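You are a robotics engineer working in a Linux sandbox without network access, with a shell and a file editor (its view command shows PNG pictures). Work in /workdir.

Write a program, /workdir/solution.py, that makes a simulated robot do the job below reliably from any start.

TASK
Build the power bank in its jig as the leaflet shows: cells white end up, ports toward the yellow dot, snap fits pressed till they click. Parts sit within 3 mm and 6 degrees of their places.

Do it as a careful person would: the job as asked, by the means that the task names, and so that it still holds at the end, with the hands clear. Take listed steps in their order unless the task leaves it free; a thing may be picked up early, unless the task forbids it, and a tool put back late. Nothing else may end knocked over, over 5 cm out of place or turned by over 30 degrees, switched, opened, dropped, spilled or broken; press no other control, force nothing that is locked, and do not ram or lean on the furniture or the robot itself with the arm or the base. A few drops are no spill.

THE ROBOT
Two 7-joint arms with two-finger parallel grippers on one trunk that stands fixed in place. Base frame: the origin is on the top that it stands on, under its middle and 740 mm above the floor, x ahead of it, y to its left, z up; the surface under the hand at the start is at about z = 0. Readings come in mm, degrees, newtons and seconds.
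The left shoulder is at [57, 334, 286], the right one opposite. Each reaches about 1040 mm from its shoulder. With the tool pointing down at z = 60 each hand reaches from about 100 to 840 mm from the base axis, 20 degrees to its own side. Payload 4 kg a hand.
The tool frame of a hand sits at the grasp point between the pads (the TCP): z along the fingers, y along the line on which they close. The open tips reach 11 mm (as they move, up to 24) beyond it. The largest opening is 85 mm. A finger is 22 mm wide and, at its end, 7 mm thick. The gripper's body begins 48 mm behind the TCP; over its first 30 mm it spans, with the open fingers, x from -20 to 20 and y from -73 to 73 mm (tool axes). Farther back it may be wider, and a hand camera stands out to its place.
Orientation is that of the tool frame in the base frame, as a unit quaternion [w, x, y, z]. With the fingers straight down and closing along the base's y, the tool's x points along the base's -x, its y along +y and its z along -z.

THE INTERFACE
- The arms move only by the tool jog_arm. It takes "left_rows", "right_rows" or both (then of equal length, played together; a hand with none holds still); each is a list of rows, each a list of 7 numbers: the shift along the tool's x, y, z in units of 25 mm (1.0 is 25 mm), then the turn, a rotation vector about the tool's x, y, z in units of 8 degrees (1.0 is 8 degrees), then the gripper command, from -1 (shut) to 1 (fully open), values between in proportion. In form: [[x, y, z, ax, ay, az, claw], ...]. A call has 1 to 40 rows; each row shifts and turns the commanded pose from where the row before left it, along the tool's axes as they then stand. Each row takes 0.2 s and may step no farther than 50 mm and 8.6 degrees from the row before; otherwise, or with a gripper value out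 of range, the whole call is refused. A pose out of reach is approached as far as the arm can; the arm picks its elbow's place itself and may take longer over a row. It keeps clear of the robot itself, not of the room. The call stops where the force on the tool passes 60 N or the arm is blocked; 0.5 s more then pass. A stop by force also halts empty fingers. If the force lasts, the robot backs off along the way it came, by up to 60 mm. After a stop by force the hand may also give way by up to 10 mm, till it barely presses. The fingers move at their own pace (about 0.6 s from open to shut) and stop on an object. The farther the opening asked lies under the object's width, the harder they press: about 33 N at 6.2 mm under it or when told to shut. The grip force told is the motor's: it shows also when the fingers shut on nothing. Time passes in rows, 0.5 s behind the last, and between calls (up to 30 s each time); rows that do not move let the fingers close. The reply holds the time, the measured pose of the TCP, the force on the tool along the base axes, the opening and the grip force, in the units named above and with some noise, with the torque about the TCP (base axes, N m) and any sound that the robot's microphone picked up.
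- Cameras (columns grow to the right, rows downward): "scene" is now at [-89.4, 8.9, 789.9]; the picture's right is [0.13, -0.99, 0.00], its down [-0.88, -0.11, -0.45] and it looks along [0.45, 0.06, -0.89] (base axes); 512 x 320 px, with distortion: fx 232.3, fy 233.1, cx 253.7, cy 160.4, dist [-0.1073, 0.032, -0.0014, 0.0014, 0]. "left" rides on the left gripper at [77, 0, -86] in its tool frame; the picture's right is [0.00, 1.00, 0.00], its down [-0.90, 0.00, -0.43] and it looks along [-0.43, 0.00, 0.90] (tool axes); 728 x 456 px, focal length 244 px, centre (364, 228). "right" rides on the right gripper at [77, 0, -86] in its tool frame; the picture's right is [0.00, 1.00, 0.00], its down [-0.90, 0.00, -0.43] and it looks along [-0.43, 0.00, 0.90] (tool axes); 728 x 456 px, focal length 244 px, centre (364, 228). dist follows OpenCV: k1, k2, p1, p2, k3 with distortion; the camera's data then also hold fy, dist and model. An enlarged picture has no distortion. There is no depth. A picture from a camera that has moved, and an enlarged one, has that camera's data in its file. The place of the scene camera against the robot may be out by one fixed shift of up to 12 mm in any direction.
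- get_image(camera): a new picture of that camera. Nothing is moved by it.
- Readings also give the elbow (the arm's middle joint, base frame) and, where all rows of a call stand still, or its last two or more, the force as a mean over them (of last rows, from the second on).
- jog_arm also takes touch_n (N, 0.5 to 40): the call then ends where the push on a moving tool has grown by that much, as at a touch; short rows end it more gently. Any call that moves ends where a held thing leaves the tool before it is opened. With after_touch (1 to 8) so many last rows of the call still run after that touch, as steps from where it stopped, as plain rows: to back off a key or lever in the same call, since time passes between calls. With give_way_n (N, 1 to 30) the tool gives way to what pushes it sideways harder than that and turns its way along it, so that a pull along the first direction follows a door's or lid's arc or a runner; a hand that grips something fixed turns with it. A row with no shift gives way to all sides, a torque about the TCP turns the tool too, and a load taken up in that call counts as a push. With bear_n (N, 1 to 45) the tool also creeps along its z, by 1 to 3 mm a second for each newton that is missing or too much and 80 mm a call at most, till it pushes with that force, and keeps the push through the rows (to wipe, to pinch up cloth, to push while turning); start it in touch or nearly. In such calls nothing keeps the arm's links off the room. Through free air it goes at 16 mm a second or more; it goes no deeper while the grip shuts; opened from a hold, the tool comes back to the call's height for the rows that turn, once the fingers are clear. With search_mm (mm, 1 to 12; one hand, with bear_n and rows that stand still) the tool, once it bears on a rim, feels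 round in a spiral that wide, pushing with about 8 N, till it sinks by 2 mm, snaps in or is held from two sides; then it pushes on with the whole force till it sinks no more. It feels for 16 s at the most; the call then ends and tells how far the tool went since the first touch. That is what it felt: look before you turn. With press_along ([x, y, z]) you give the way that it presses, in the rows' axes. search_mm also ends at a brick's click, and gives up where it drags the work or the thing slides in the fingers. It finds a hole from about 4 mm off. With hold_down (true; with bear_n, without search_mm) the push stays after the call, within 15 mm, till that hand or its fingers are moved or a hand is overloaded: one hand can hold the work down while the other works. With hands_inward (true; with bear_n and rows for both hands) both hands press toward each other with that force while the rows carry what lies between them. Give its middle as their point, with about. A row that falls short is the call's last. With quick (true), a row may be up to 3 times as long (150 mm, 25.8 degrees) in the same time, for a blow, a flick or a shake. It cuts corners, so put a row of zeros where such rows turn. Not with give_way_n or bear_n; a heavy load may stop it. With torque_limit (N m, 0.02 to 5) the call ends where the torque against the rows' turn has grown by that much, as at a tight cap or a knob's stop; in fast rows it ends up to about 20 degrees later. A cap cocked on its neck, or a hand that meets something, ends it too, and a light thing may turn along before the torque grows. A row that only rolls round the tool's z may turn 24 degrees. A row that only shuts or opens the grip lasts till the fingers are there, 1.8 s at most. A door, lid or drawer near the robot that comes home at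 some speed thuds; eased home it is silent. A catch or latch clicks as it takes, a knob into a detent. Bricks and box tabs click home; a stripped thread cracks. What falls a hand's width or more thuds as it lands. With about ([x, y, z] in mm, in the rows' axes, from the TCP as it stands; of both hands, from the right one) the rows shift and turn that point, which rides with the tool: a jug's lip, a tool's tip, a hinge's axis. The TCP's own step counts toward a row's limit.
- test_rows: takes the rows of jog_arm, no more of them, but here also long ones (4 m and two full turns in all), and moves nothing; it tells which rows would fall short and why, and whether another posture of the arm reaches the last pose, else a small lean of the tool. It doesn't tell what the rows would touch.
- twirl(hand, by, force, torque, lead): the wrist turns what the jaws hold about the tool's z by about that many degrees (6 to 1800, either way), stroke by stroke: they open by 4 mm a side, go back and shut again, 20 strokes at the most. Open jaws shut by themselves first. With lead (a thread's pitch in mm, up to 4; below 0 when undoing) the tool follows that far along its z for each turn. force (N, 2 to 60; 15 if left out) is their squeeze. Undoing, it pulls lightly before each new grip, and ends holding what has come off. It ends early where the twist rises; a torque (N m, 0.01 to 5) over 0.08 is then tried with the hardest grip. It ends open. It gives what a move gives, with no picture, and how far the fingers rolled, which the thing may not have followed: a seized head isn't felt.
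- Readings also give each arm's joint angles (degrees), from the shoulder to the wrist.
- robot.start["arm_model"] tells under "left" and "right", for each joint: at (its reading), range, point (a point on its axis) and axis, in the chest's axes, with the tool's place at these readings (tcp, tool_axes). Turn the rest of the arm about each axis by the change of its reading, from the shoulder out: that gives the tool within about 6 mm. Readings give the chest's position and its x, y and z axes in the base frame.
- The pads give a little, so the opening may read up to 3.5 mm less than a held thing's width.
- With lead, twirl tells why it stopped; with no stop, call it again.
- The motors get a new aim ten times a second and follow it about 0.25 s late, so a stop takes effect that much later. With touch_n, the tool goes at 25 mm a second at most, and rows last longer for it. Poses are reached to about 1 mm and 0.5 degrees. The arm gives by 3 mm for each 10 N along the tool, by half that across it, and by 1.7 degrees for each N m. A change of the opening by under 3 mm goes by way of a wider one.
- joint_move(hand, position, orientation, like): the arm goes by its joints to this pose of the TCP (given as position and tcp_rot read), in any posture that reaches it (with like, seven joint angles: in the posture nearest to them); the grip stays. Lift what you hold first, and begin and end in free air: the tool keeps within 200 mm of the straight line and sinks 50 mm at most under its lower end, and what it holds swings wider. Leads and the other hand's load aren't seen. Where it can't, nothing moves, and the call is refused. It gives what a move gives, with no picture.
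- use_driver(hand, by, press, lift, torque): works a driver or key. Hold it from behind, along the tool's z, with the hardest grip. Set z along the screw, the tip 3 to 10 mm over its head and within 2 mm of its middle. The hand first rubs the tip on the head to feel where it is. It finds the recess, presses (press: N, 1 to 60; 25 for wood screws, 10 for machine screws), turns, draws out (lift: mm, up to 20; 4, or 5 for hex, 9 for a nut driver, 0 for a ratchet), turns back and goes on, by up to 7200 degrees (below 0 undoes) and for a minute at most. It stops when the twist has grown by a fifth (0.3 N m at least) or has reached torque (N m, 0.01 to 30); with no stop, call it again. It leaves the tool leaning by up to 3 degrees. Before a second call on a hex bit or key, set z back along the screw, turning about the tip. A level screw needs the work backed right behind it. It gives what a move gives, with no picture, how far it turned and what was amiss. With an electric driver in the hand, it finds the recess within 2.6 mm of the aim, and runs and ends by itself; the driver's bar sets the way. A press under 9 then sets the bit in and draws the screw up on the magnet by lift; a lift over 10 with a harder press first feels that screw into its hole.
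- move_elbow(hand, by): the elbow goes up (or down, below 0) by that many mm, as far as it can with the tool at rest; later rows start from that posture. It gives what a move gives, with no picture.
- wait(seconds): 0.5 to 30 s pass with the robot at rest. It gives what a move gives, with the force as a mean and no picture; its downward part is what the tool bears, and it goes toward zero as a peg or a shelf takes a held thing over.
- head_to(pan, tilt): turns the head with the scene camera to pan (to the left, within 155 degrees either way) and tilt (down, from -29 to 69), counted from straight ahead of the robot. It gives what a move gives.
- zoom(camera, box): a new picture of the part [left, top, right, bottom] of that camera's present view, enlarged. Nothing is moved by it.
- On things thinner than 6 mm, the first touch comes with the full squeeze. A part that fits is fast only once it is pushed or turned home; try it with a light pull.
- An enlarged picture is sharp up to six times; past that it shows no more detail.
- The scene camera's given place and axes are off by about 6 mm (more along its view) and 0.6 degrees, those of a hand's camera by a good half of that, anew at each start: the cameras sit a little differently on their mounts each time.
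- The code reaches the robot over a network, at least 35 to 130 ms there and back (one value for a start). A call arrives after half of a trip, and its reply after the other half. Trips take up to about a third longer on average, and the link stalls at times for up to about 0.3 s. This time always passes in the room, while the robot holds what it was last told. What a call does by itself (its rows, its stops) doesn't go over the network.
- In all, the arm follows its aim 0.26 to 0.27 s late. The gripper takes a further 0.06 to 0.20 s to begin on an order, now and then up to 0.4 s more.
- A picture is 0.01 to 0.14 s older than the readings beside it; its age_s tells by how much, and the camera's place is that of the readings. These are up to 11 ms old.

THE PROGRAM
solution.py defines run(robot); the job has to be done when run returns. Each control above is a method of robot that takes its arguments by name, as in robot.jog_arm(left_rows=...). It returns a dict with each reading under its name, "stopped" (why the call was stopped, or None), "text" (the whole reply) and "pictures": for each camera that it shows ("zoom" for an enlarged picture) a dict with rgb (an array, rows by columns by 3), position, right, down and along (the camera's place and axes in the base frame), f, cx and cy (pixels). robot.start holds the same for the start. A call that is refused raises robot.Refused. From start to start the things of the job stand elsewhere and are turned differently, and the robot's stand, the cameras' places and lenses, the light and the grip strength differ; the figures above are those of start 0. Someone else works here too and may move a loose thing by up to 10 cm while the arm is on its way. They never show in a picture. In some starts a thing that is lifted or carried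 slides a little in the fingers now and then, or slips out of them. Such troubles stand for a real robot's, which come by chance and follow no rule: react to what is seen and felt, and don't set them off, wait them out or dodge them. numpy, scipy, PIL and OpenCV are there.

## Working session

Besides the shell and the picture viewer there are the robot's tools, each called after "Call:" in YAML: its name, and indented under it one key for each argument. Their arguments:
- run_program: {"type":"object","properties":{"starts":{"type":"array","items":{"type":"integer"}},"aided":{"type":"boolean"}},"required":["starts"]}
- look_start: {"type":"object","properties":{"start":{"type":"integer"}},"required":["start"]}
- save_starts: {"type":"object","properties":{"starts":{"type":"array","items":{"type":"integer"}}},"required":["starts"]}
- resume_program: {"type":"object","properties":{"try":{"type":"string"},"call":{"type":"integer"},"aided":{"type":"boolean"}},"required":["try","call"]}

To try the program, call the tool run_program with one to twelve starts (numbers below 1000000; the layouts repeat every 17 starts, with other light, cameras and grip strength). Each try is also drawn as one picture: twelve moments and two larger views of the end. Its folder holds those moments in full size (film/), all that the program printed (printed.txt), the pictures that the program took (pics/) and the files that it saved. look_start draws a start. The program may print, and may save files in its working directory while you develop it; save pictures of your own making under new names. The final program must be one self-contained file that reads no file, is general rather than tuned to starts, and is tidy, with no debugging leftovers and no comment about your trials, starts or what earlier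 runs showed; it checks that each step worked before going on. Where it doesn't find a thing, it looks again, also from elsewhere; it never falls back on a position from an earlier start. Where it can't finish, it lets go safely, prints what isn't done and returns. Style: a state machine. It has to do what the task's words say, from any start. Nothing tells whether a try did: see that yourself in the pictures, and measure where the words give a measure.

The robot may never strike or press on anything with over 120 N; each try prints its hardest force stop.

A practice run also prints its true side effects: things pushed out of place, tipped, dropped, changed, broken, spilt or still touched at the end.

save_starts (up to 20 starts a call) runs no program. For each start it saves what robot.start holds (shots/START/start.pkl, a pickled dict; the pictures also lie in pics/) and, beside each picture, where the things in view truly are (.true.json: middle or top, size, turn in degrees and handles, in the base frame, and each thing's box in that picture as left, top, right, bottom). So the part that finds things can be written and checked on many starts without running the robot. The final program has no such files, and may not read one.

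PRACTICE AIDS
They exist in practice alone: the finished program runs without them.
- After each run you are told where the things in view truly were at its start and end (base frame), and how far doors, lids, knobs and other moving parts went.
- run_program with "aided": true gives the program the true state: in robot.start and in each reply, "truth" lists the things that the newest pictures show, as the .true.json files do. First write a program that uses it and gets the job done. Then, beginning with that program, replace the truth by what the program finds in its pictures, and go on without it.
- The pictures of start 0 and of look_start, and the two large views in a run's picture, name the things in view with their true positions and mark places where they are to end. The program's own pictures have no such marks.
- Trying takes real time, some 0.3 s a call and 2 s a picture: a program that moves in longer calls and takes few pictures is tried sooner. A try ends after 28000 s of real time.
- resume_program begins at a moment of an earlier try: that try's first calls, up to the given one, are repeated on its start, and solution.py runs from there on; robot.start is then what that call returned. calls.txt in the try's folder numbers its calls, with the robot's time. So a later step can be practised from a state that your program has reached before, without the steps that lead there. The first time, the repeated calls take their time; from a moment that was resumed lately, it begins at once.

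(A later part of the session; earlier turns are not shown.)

```bash
cd /workdir; cat dev/lg.sh; grep -n "HEARD\|PRINT\|press home\|^PRESS\|^INSERT\|^REFAST\|^INSPECT" runs/034_start129/log.txt | cut -c1-200; awk '{print $2}' /tmp/new_moved.txt | sort | uniq -c; grep "\['" /tmp/new_moved.txt; grep -c ok /tmp/new_fallen.txt; grep FAIL /tmp/new_fallen.txt; grep -v "hand-mat" /tmp/new_fallen.txt | grep "\['"
```

```text
#!/bin/bash
# lg.sh run from_pattern lines
awk -v p="$2" 'f||$0~p{f=1;print}' runs/$1/log.txt | grep -v "^     view\|update 0\.[0-9]s *$" | head -${3:-80} | sed 's/stopped in row \([0-9]*\) ([a-z]* hand): the force on the tool changed.*/TOUCH \1/; s/jog_a/j/; s/  */ /g; s/ real=.*//; s/ yaw 0.0 tilt 0.0//g; s/tilt 0.0 lvl 0.0 //g; s/touch_n/t/; s/, .give_way_n.: 1//' | cut -c1-${4:-160}
123:INSERT bottom cap@17 t=156 real=250 cpu=27
130:PRESS bottom cap@17 t=164 real=261 cpu=27
134:     #96 171.2 r jog_a n=6 {'bear_n': 24, 'give_way_n': 1} [ 380.3 -169.9   45.5] w 0.1 F [-2.1 -1.1 22.6] HEARD snap  
136:   press home z 45.80 ['snap']
172:INSERT black cell holder@16 t=208 real=331 cpu=31
178:PRESS black cell holder@16 t=217 real=350 cpu=31
182:     #132 223.9 l jog_a n=6 {'bear_n': 18, 'give_way_n': 1} [ 380.2 -170.5   71.4] w 8.0 F [-0.6 -0.5 17.1] HEARD snap  
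184:   press home z 71.53 ['snap']
212:INSERT cell@15 t=248 real=400 cpu=36
220:INSPECT cell@15 t=262 real=422 cpu=36
248:INSERT cell@14 t=289 real=472 cpu=40
255:INSPECT cell@14 t=302 real=492 cpu=40
284:INSERT cell@13 t=325 real=532 cpu=44
291:INSPECT cell@13 t=339 real=557 cpu=44
319:INSERT cell@12 t=364 real=596 cpu=47
327:INSPECT cell@12 t=377 real=618 cpu=47
362:INSERT cell@11 t=415 real=671 cpu=49
368:INSPECT cell@11 t=427 real=688 cpu=49
397:INSERT cell@10 t=456 real=735 cpu=52
404:INSPECT cell@10 t=468 real=755 cpu=52
435:INSERT red cell holder@9 t=492 real=790 cpu=53
441:PRESS red cell holder@9 t=500 real=804 cpu=53
447:   press home z 120.90 []
478:INSERT charge board@8 t=531 real=860 cpu=56
481:     #359 535.4 r jog_a n=9 {'touch_n': 3} [ 380.4 -139.   129.6] w 6.7 F [0.2 0.6 0.7] HEARD snap stopped in row 8 (right hand): the force on the tool changed by as much as was asked; the command
515:INSERT torch reflector@7 t=563 real=911 cpu=58
518:     #388 567.5 r jog_a n=9 {'touch_n': 3} [ 380.3 -203.5  126.8] w 14.9 F [-0.5  0.6  0.3] HEARD snap stopped in row 8 (right hand): the force on the tool changed by as much as was asked; the com
548:INSERT sleeve@6 t=598 real=966 cpu=60
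552:     #414 610.7 r jog_a n=39 {'touch_n': 3} [ 380.  -171.9   98.1] w 27.3 F [-0.6 -0.2 -3.3] HEARD snap stopped in row 39 (right hand): the force on the tool changed by as much as was asked; the c
555:PRESS sleeve@6 t=613 real=1004 cpu=60
561:   press home z 135.50 ['snap']
593:INSERT top cap@5 t=654 real=1078 cpu=62
597:     #449 660.1 r jog_a n=2  [ 380.2 -170.6  137.2] w 37.2 F [-0.4 -0.7 -0.1] HEARD snap  
599:PRESS top cap@5 t=661 real=1092 cpu=62
605:   press home z 143.50 ['snap']
639:INSERT torch lens@4 t=698 real=1153 cpu=64
642:     #484 703.0 l jog_a n=9 {'touch_n': 3} [ 380.3 -210.2  144.6] w 15.9 F [-0.1 -0.3  1.1] HEARD snap stopped in row 9 (left hand): the force on the tool changed by as much as was asked; the comm
679:INSERT button@3 t=739 real=1214 cpu=65
682:     #516 743.0 r jog_a n=9 {'touch_n': 3} [ 380.5 -178.3  144.5] w 12.0 F [ 0.3 -0.3  0. ] HEARD snap stopped in row 8 (right hand): the force on the tool changed by as much as was asked; the com
717:INSERT dust stopper@2 t=778 real=1274 cpu=66
719:     #545 781.5 l jog_a n=11 {'touch_n': 3} [ 380.4 -127.6  144.9] w 8.6 F [2.4 0.2 1.1] HEARD snap stopped in row 11 (left hand): the force on the tool changed by as much as was asked; the comman
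824:INSERT dust stopper@1 t=893 real=1441 cpu=74
827:     #633 897.5 r jog_a n=10 {'touch_n': 3} [ 380.1 -150.1  144.6] w 8.8 F [ 0.9 -0.6  0.1] HEARD snap stopped in row 10 (right hand): the force on the tool changed by as much as was asked; the co
836:   PRINT The power bank is built.
    150 ok
64 ok bottom cap [629. 534.   7.] yaw -175 tilt 0 t=79 cpu=11 ex 4 det 1 ho 0 se 0 tr 0 ['hand-part']
67 ok button [ 255. -264.    4.] yaw -13 tilt 0 t=30 cpu=1 ex 1 det 0 ho 0 se 0 tr 0 ['arms']
93 ok dust stopper [304. -60.   7.] yaw -104 tilt 0 t=31 cpu=1 ex 1 det 0 ho 0 se 0 tr 0 ['arms']
102 ok dust stopper [ 198. -205.    7.] yaw -80 tilt 0 t=34 cpu=1 ex 1 det 0 ho 0 se 0 tr 0 ['arms']
114 ok cell [ 121. -244.   33.] yaw -105 tilt 0 t=37 cpu=1 ex 1 det 0 ho 0 se 0 tr 0 ['arms']
28
8 FAIL dust stopper [ 330. -113.    7.] yaw 43 tilt 180 t=218 cpu=48 ex 8 det 7 ho 0 se 0 tr 0 
26 FAIL top cap [313. 250.   5.] yaw -82 tilt 180 t=184 cpu=12 ex 1 det 0 ho 0 se 21 tr 0 
19 ok dust stopper [228. 102.   8.] yaw 158 tilt 90 t=112 cpu=12 ex 3 det 2 ho 0 se 0 tr 0 ['pole']
21 ok dust stopper [333. -40.   5.] yaw -156 tilt 90 t=75 cpu=4 ex 2 det 1 ho 0 se 0 tr 0 ['pole']
```

View /workdir/runs/034_start129/film.png

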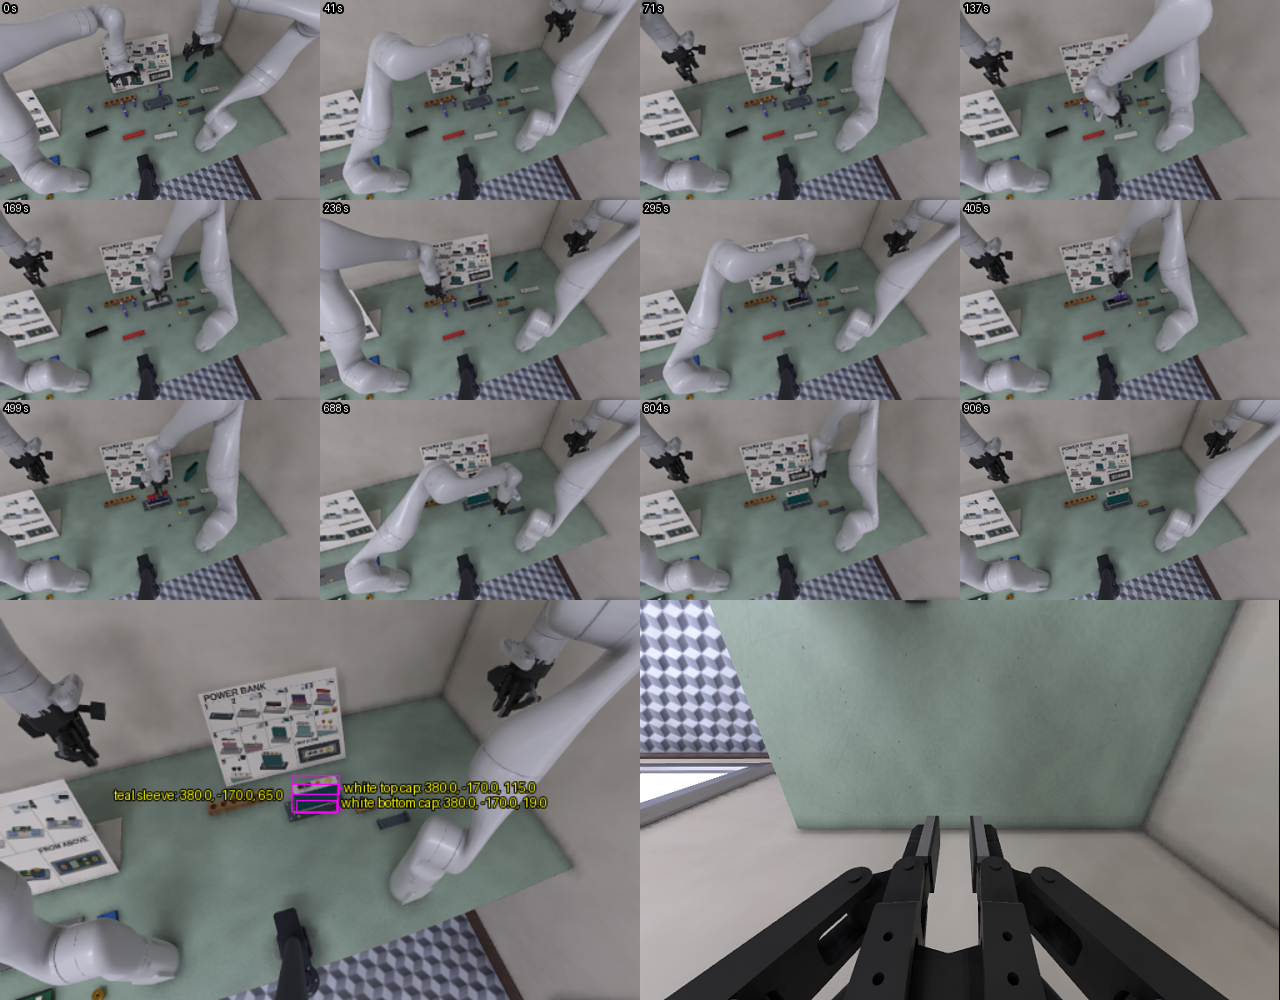

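```bash
cd /workdir; for s in 118 119; do n=$(grep -n "did not shut" runs/034_start$s/log.txt | head -1 | cut -d: -f1); sed -n "$((n-22)),$((n+32))p" runs/034_start$s/log.txt | grep -v "^     view\|joint n=0" | sed 's/stopped in row \([0-9]*\) ([a-z]* hand): the force on the tool changed.*/TOUCH \1/; s/  */ /g' | cut -c1-190; echo ------; done
```

```text
 #375 570.0 r jog_a n=1 [379.8 61.3 141.6] w 16.3 F [ 0.5 -0.2 0.1] 
ADVANCE charge board@8 t=570 real=918 cpu=57
CHOOSE torch reflector@7 t=570 real=918 cpu=57
 #376 571.6 r jog_a n=1 [379.5 61.2 148.4] w 26.3 F [-0.8 -0.8 0.8] 
 #380 576.8 r jog_a n=1 [475.1 -5.8 125.2] w 26.3 F [ 0.2 0.4 -0.4] 
 grasp right torch reflector [457.8 35.9 5.5] yaw 0.0 tilt 0.0 lvl 0.0 s 0.88 tool [457.82 35.93 26.4 ] yaw -158 lean -0 open 27 w 14.8 detours 0 cost -7
EXAMINE torch reflector@7 t=577 real=926 cpu=57
 update 2.0s 
 #383 581.2 r jog_a n=3 [457.5 35.8 75.1] w 26.3 F [-0.2 0.8 0.4] 
 measure case 39 torch reflector [457.8 35.9 5.5] yaw 0.0 tilt 0.0 lvl 0.0 s 0.70 -> torch reflector [456.8 36. 5.5] yaw 0.0 tilt 0.0 lvl 0.0 s 0.66 0.2s 
CHOOSE torch reflector@7 t=582 real=937 cpu=59
 grasp right torch reflector [456.8 36. 5.5] yaw 0.0 tilt 0.0 lvl 0.0 s 0.80 tool [456.76 35.97 26.4 ] yaw -158 lean -0 open 27 w 14.8 detours 0 cost -42
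TAKE torch reflector@7 t=582 real=937 cpu=59
 #386 583.6 r jog_a n=1 [456.3 36. 75.1] w 26.3 F [0.3 0.6 0.5] 
 #387 584.6 r jog_a n=2 [456.6 35.9 42. ] w 26.3 F [0.7 0. 0.4] 
 #388 586.5 r jog_a n=6 {'touch_n': 5} [457. 35.8 26. ] w 26.3 F [ 0.3 1. -0.1] 
 #389 587.7 r jog_a n=2 [456.9 35.8 25.9] w 0.1 F [ 0. -0.2 -0.1] 
 #390 589.1 r jog_a n=2 [457. 35.8 25.9] w 26.5 F [-0.4 -0.3 0.9] 
 PRINT TAKE: the fingers did not shut on the torch reflector
 #391 590.7 r jog_a n=5 {'touch_n': 8} [457.3 35.9 46.5] w 26.5 F [-0.4 -0.3 0.4] 
CHOOSE torch reflector@7 t=591 real=949 cpu=59
SEARCH torch reflector@7 t=591 real=949 cpu=59
 #392 591.8 r jog_a n=2 [456.8 35.9 129. ] w 26.5 F [-0.1 -0.1 0. ] 
 update 2.2s 
 + torch reflector [476.1 117.6 5.5] yaw 0.0 tilt 0.0 lvl 0.0 s 0.65 
CHOOSE torch reflector@7 t=599 real=964 cpu=62
 #398 602.6 r jog_a n=1 [457.1 -34. 208.6] w 26.5 F [ 0.6 -0.7 0.2] 
 #401 608.4 l jog_a n=1 [406.5 530.3 340.1] w 26.8 F [-0.8 -1.5 -0.2] 
 #406 617.1 l jog_a n=1 [444. 86. 125.7] w 26.8 F [-0.5 0. -0.6] 
 grasp left torch reflector [476.1 117.6 5.5] yaw 0.0 tilt 0.0 lvl 0.0 s 0.65 tool [476.1 117.62 26.4 ] yaw -225 lean -0 open 27 w 14.8 detours 0 cost 24
EXAMINE torch reflector@7 t=617 real=982 cpu=62
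 update 0.7s 
 #409 620.3 l jog_a n=3 [476.1 118.4 74.3] w 26.8 F [ 0.4 -0.1 -0.5] 
 measure case 42 torch reflector [476.1 117.6 5.5] yaw 0.0 tilt 0.0 lvl 0.0 s 0.65 -> torch reflector [475.6 116.9 5.5] yaw 0.0 tilt 0.0 lvl 0.0 s 0.67 0.2s 
CHOOSE torch reflector@7 t=621 real=989 cpu=63
 grasp left torch reflector [475.6 116.9 5.5] yaw 0.0 tilt 0.0 lvl 0.0 s 0.80 tool [475.6 116.92 26.4 ] yaw -225 lean -0 open 27 w 14.8 detours 0 cost -50
TAKE torch reflector@7 t=621 real=989 cpu=64
 #412 622.7 l jog_a n=1 [475.3 117. 74.5] w 26.8 F [-0.1 -0.4 -1.1] 
 #413 623.7 l jog_a n=2 [475. 117.3 42.1] w 26.8 F [ 0.2 0.5 -0.2] 
 #414 625.5 l jog_a n=6 {'touch_n': 5} [475.4 117. 26. ] w 26.8 F [ 0.8 0.6 -0.9] 
------
INSPECT cell@10 t=426 real=680 cpu=44
ADVANCE cell@10 t=427 real=683 cpu=44
CHOOSE red cell holder@9 t=427 real=683 cpu=44
 #279 428.8 l jog_a n=1 [380.5 82.2 156.6] w 35.1 F [-0.6 0. 0.1] 
 #282 432.7 l jog_a n=1 [493.1 409.6 131.6] w 35.1 F [ 0.2 -0.4 0.3] 
 grasp left red cell holder [524.3 442.1 9.2] yaw 136.5 tilt 0.0 lvl 0.0 s 0.99 tool [524.27 442.06 26.1 ] yaw -224 lean -0 open 35 w 23.0 detours 0 cost -17
EXAMINE red cell holder@9 t=433 real=689 cpu=44
 update 0.1s 
 #285 435.5 l jog_a n=3 [523.5 443. 82.1] w 35.1 F [0. 0.2 0.3] 
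 measure case 41 red cell holder [524.3 442.1 9.2] yaw 136.5 tilt 0.0 lvl 0.0 s 0.99 -> red cell holder [523.3 441.6 9.3] yaw 136.3 tilt 0.0 lvl 0.0 s 0.97 0.4s 
CHOOSE red cell holder@9 t=437 real=697 cpu=45
 grasp left red cell holder [523.3 441.6 9.3] yaw 136.3 tilt 0.0 lvl 0.0 s 0.97 tool [523.29 441.55 26.1 ] yaw -224 lean -0 open 35 w 23.0 detours 0 cost -55
TAKE red cell holder@9 t=437 real=697 cpu=45
 #288 438.0 l jog_a n=1 [523.6 441.3 82.4] w 35.1 F [ 0.5 0.1 -0.2] 
 #289 439.1 l jog_a n=2 [522.8 441.6 49.8] w 35.1 F [ 0.2 0.1 -0.2] 
 #290 441.3 l jog_a n=8 {'touch_n': 5} [522.8 441.4 26. ] w 35.1 F [1.1 0.3 0. ] 
 #291 442.8 l jog_a n=2 [522.7 441.4 26.1] w 0.1 F [-0.4 -1.3 -0.4] 
 #292 444.2 l jog_a n=2 [522.7 441.4 26. ] w 34.6 F [-0.9 -0.1 -1.1] 
 PRINT TAKE: the fingers did not shut on the red cell holder
 #293 445.6 l jog_a n=4 {'touch_n': 8} [522.9 441. 46.3] w 34.6 F [ 0.3 0.5 -0.3] 
CHOOSE red cell holder@9 t=446 real=707 cpu=45
SEARCH red cell holder@9 t=446 real=707 cpu=45
 #294 447.0 l jog_a n=2 [522.6 441.5 127.3] w 34.6 F [ 0.7 -0.2 0.5] 
 update 0.3s 
 + red cell holder [472.1 393.8 9.2] yaw 136.5 tilt 0.0 lvl 0.0 s 0.98 
CHOOSE red cell holder@9 t=452 real=716 cpu=45
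 #303 456.7 l jog_a n=1 [441.1 361. 132.2] w 34.6 F [ 0.9 -1.7 0.2] 
 grasp left red cell holder [472.1 393.8 9.2] yaw 136.5 tilt 0.0 lvl 0.0 s 0.98 tool [472.1 393.75 26.1 ] yaw -224 lean -0 open 35 w 23.0 detours 0 cost -11
EXAMINE red cell holder@9 t=457 real=721 cpu=45
 update 0.1s 
 #306 459.4 l jog_a n=3 [472.8 393.6 82.3] w 34.6 F [0. 0. 0.1] 
 measure case 44 red cell holder [472.1 393.8 9.2] yaw 136.5 tilt 0.0 lvl 0.0 s 0.98 -> red cell holder [472.4 393.3 9.3] yaw 136.3 tilt 0.0 lvl 0.0 s 0.96 0.4s 
 measure case 45 cell rack [459.9 253.5 11. ] yaw 90.8 tilt 0.0 lvl 0.0 s 0.78 -> cell rack [460.2 256.9 11. ] yaw 91.5 tilt 0.0 lvl 0.0 s 0.68 0.4s 
CHOOSE red cell holder@9 t=461 real=729 cpu=46
 grasp left red cell holder [472.4 393.3 9.3] yaw 136.3 tilt 0.0 lvl 0.0 s 0.96 tool [472.44 393.25 26.1 ] yaw -224 lean -0 open 35 w 23.0 detours 0 cost -43
TAKE red cell holder@9 t=461 real=729 cpu=46
 #309 462.5 l jog_a n=1 [472.4 393.5 82.7] w 34.6 F [0.2 0.2 1. ] 
 #310 463.5 l jog_a n=2 [472.3 393.5 49.4] w 34.6 F [-0.4 0.3 0.4] 
 #311 465.8 l jog_a n=8 {'touch_n': 5} [472.1 393.4 25.9] w 34.6 F [-0.9 0.8 0.4] 
 #312 467.2 l jog_a n=2 [472.6 393.4 26.2] w 23.0 F [ 0.3 0.8 -0.6] 
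 #313 468.4 l jog_a n=3 {'touch_n': 8} [472.7 393.3 40.5] w 23.0 F [ 0.5 -0.9 -0.2] 
CARRY red cell holder@9 t=468 real=737 cpu=46
 #314 469.4 l jog_a n=1 [471.5 393.1 79.4] w 23.0 F [-0.1 0.1 0.1] 
------
```

```bash
cd /workdir; grep -n "HEARD\|PRINT\|^[A-Z]\|   grasp\|held case" runs/034_start132/log.txt | sed 's/stopped in row \([0-9]*\) ([a-z]* hand): the force on the tool changed.*/TOUCH \1/; s/  */ /g; s/ real=.*//' | awk '/charge board@8/{f=1} f' | grep -v "EXAMINE\|CHOOSE\|TAKE \|ADVANCE" | cut -c1-170
```

```text
694: grasp right charge board [ 353.9 -277.9 6.5] yaw -160.5 tilt 0.0 lvl 0.0 s 0.95 tool [ 324.34 -288.34 30.29] yaw -160 lean -15 open 19 w 7.0 detours 0 cost 1161
703: grasp right charge board [ 355.2 -276. 16.1] yaw -161.0 tilt 0.4 lvl 9.3 s 0.85 tool [ 325.64 -286.02 40.06] yaw -161 lean -15 open 19 w 7.0 detours 0 cost 59
711:CARRY charge board@8 t=803
716: held case 54 charge board moved [ 0.17 -0.04 -0.3 ] [-0. -0.13 -0.05] support 0.91 n 232 0.7s
718:INSERT charge board@8 t=815
723: #554 822.1 r jog_a n=10 {'touch_n': 3} [380.2 161.3 127.6] w 6.8 F [-0.6 0.2 1. ] HEARD snap TOUCH 10
731: grasp right torch reflector [ 502.8 -136.4 5.5] yaw 0.0 tilt 0.0 lvl 0.0 s 0.86 tool [ 502.79 -136.35 26.4 ] yaw -158 lean -0 open 27 w 14.8 detours 0 cost -7
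739: grasp right torch reflector [ 502.1 -136. 5.5] yaw 0.0 tilt 0.0 lvl 0.0 s 0.80 tool [ 502.09 -136.05 26.4 ] yaw -158 lean -0 open 27 w 14.8 detours 0 cost -43
747:CARRY torch reflector@7 t=846
752: held case 57 torch reflector moved [-0.58 -0.07 0. ] [-0. 0. 0.] support 1.00 n 68 0.1s
754:INSERT torch reflector@7 t=853
758: #581 858.1 r jog_a n=9 {'touch_n': 3} [380. 90.7 125.5] w 14.8 F [0. 0.9 0.2] HEARD snap TOUCH 8
766: grasp right sleeve [435.8 -97.1 46. ] yaw 105.0 tilt 0.0 lvl 0.0 s 0.88 tool [435.8 -97.09 79.79] yaw -75 lean -0 open 40 w 28.0 detours 0 cost 5
774: grasp right sleeve [437. -96.6 46. ] yaw 105.6 tilt 0.0 lvl 0.0 s 0.89 tool [436.99 -96.55 79.79] yaw -74 lean -0 open 40 w 28.0 detours 0 cost -36
782:CARRY sleeve@6 t=879
788: held case 60 sleeve moved [ 0.07 -0.14 0. ] [0. 0.37 0.14] support 0.95 n 262 1.1s
790:INSERT sleeve@6 t=886
798:PRESS sleeve@6 t=902
802: #616 909.2 r jog_a n=6 {'bear_n': 20, 'give_way_n': 1} [380.6 129.7 134.5] w 19.6 F [-0.5 -0.2 19.7] HEARD snap 
810: grasp right top cap [ 355.2 -286.9 5. ] yaw -30.7 tilt 0.0 lvl 0.0 s 0.73 tool [ 380.98 -302.19 27.8 ] yaw -211 lean -0 open 40 w 27.9 detours 0 cost 51
819: grasp right top cap [ 355.2 -286.8 5. ] yaw -30.7 tilt 0.0 lvl 0.0 s 0.91 tool [ 381.02 -302.08 27.8 ] yaw -211 lean -0 open 40 w 27.9 detours 0 cost 0
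827:CARRY top cap@5 t=929
832: PRINT CARRY: stopped (right hand): the held thing left the tool; the commanded pose is now the measured one
835:SEARCH top cap@5 t=938
846: grasp right top cap [437.1 -7.1 5. ] yaw 54.0 tilt 0.0 lvl 0.0 s 0.98 tool [437.14 -7.08 27.8 ] yaw -126 lean -0 open 40 w 27.9 detours 0 cost -8
854: grasp right top cap [436.1 -7.6 5. ] yaw 53.7 tilt 0.0 lvl 0.0 s 1.03 tool [436.13 -7.56 27.8 ] yaw -126 lean -0 open 40 w 27.9 detours 0 cost -51
862:CARRY top cap@5 t=965
869: held case 66 top cap moved [ 0.04 -0.07 1.09] [-0. -0.25 -0.11] support 0.96 n 248 0.6s
871:INSERT top cap@5 t=972
877:PRESS top cap@5 t=979
881: #676 985.7 r jog_a n=6 {'bear_n': 20, 'give_way_n': 1} [379.4 136.2 142.1] w 0.0 F [-1.1 -2.2 18.7] HEARD snap 
890: grasp right torch lens [143. 76.6 4.5] yaw 0.0 tilt 0.0 lvl 0.0 s 0.96 tool [143.03 76.64 29.2 ] yaw -90 lean -0 open 28 w 15.9 detours 0 cost 51
898: grasp right torch lens [141.9 76. 4.5] yaw 0.0 tilt 0.0 lvl 0.0 s 0.96 tool [141.86 75.96 29.2 ] yaw -90 lean -0 open 28 w 15.9 detours 0 cost 13
906:CARRY torch lens@4 t=1004
917: held case 69 torch lens moved [ 0.18 -0.05 -0. ] [0. 0. 0.] support 1.00 n 44 0.1s
919:INSERT torch lens@4 t=1015
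923: #709 1020.0 r jog_a n=9 {'touch_n': 3} [380.1 89.1 143.2] w 15.9 F [-0.5 -0.1 1.6] HEARD snap TOUCH 8
932: grasp right button [ 356.8 -179.5 4.5] yaw 0.0 tilt 0.0 lvl 0.0 s 0.87 tool [ 356.84 -179.5 29.2 ] yaw -135 lean -0 open 24 w 11.9 detours 0 cost 11
941: grasp right button [ 356.4 -178.1 4.5] yaw 0.0 tilt 0.0 lvl 0.0 s 0.91 tool [ 356.44 -178.12 29.2 ] yaw -135 lean -0 open 24 w 11.9 detours 0 cost -31
948:CARRY button@3 t=1039
954: held case 72 button moved [ 0.28 -0.02 -0. ] [0. 0. 0.] support 1.00 n 29 0.0s
956:INSERT button@3 t=1046
961: #739 1052.3 r jog_a n=9 {'touch_n': 3} [379.8 121.8 142.7] w 12.0 F [0.5 0.5 0.8] HEARD snap TOUCH 9
973: grasp left dust stopper [490.4 75.2 7. ] yaw 124.0 tilt 0.0 lvl 0.0 s 0.82 tool [490.36 75.24 31.4 ] yaw -236 lean -0 open 21 w 9.1 detours 0 cost 20
981: grasp left dust stopper [490.6 75.4 7. ] yaw 119.7 tilt 0.0 lvl 0.0 s 0.83 tool [490.58 75.44 31.4 ] yaw -240 lean -0 open 21 w 9.1 detours 0 cost -46
989:CARRY dust stopper@2 t=1083
995: held case 75 dust stopper moved [-0.19 0.08 0. ] [-0. 0. 0.01] support 1.00 n 20 0.1s
997:INSERT dust stopper@2 t=1089
1005: PRINT INSERT: the dust stopper stops 6.2 mm short of its seat
1007:CARRY dust stopper@2 t=1099
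1012: held case 76 dust stopper moved [ 0.01 0.14 -0. ] [-0. 0. 0.01] support 0.99 n 20 0.1s
1014:INSERT dust stopper@2 t=1103
1018: #785 1109.2 l jog_a n=8 {'bear_n': 7, 'give_way_n': 1} [380. 172.4 142.8] w 8.7 F [-0.7 -0.3 4.2] HEARD snap 
1032: grasp right dust stopper [309.2 59.1 7. ] yaw 120.0 tilt 0.0 lvl 0.0 s 0.74 tool [305.87 64.91 30.63] yaw -60 lean -30 open 21 w 9.1 detours 0 cost 210
1040: grasp right dust stopper [309.1 59.4 7. ] yaw 118.7 tilt 0.0 lvl 0.0 s 0.86 tool [305.86 65.21 30.63] yaw -61 lean -30 open 21 w 9.1 detours 0 cost 146
1048:CARRY dust stopper@1 t=1139
1058: held case 79 dust stopper moved [-0.7 0. 0. ] [ 0. -0. 0.] support 0.94 n 25 0.1s
1060:INSERT dust stopper@1 t=1154
1070:PRESS dust stopper@1 t=1165
1073: #831 1171.0 r jog_a n=16 {'touch_n': 2} [379.9 149.8 150.1] w 0.2 F [0.2 0.3 0.8] HEARD snap TOUCH 13
1079:WITHDRAW t=1174
1082: PRINT The power bank is built.
```

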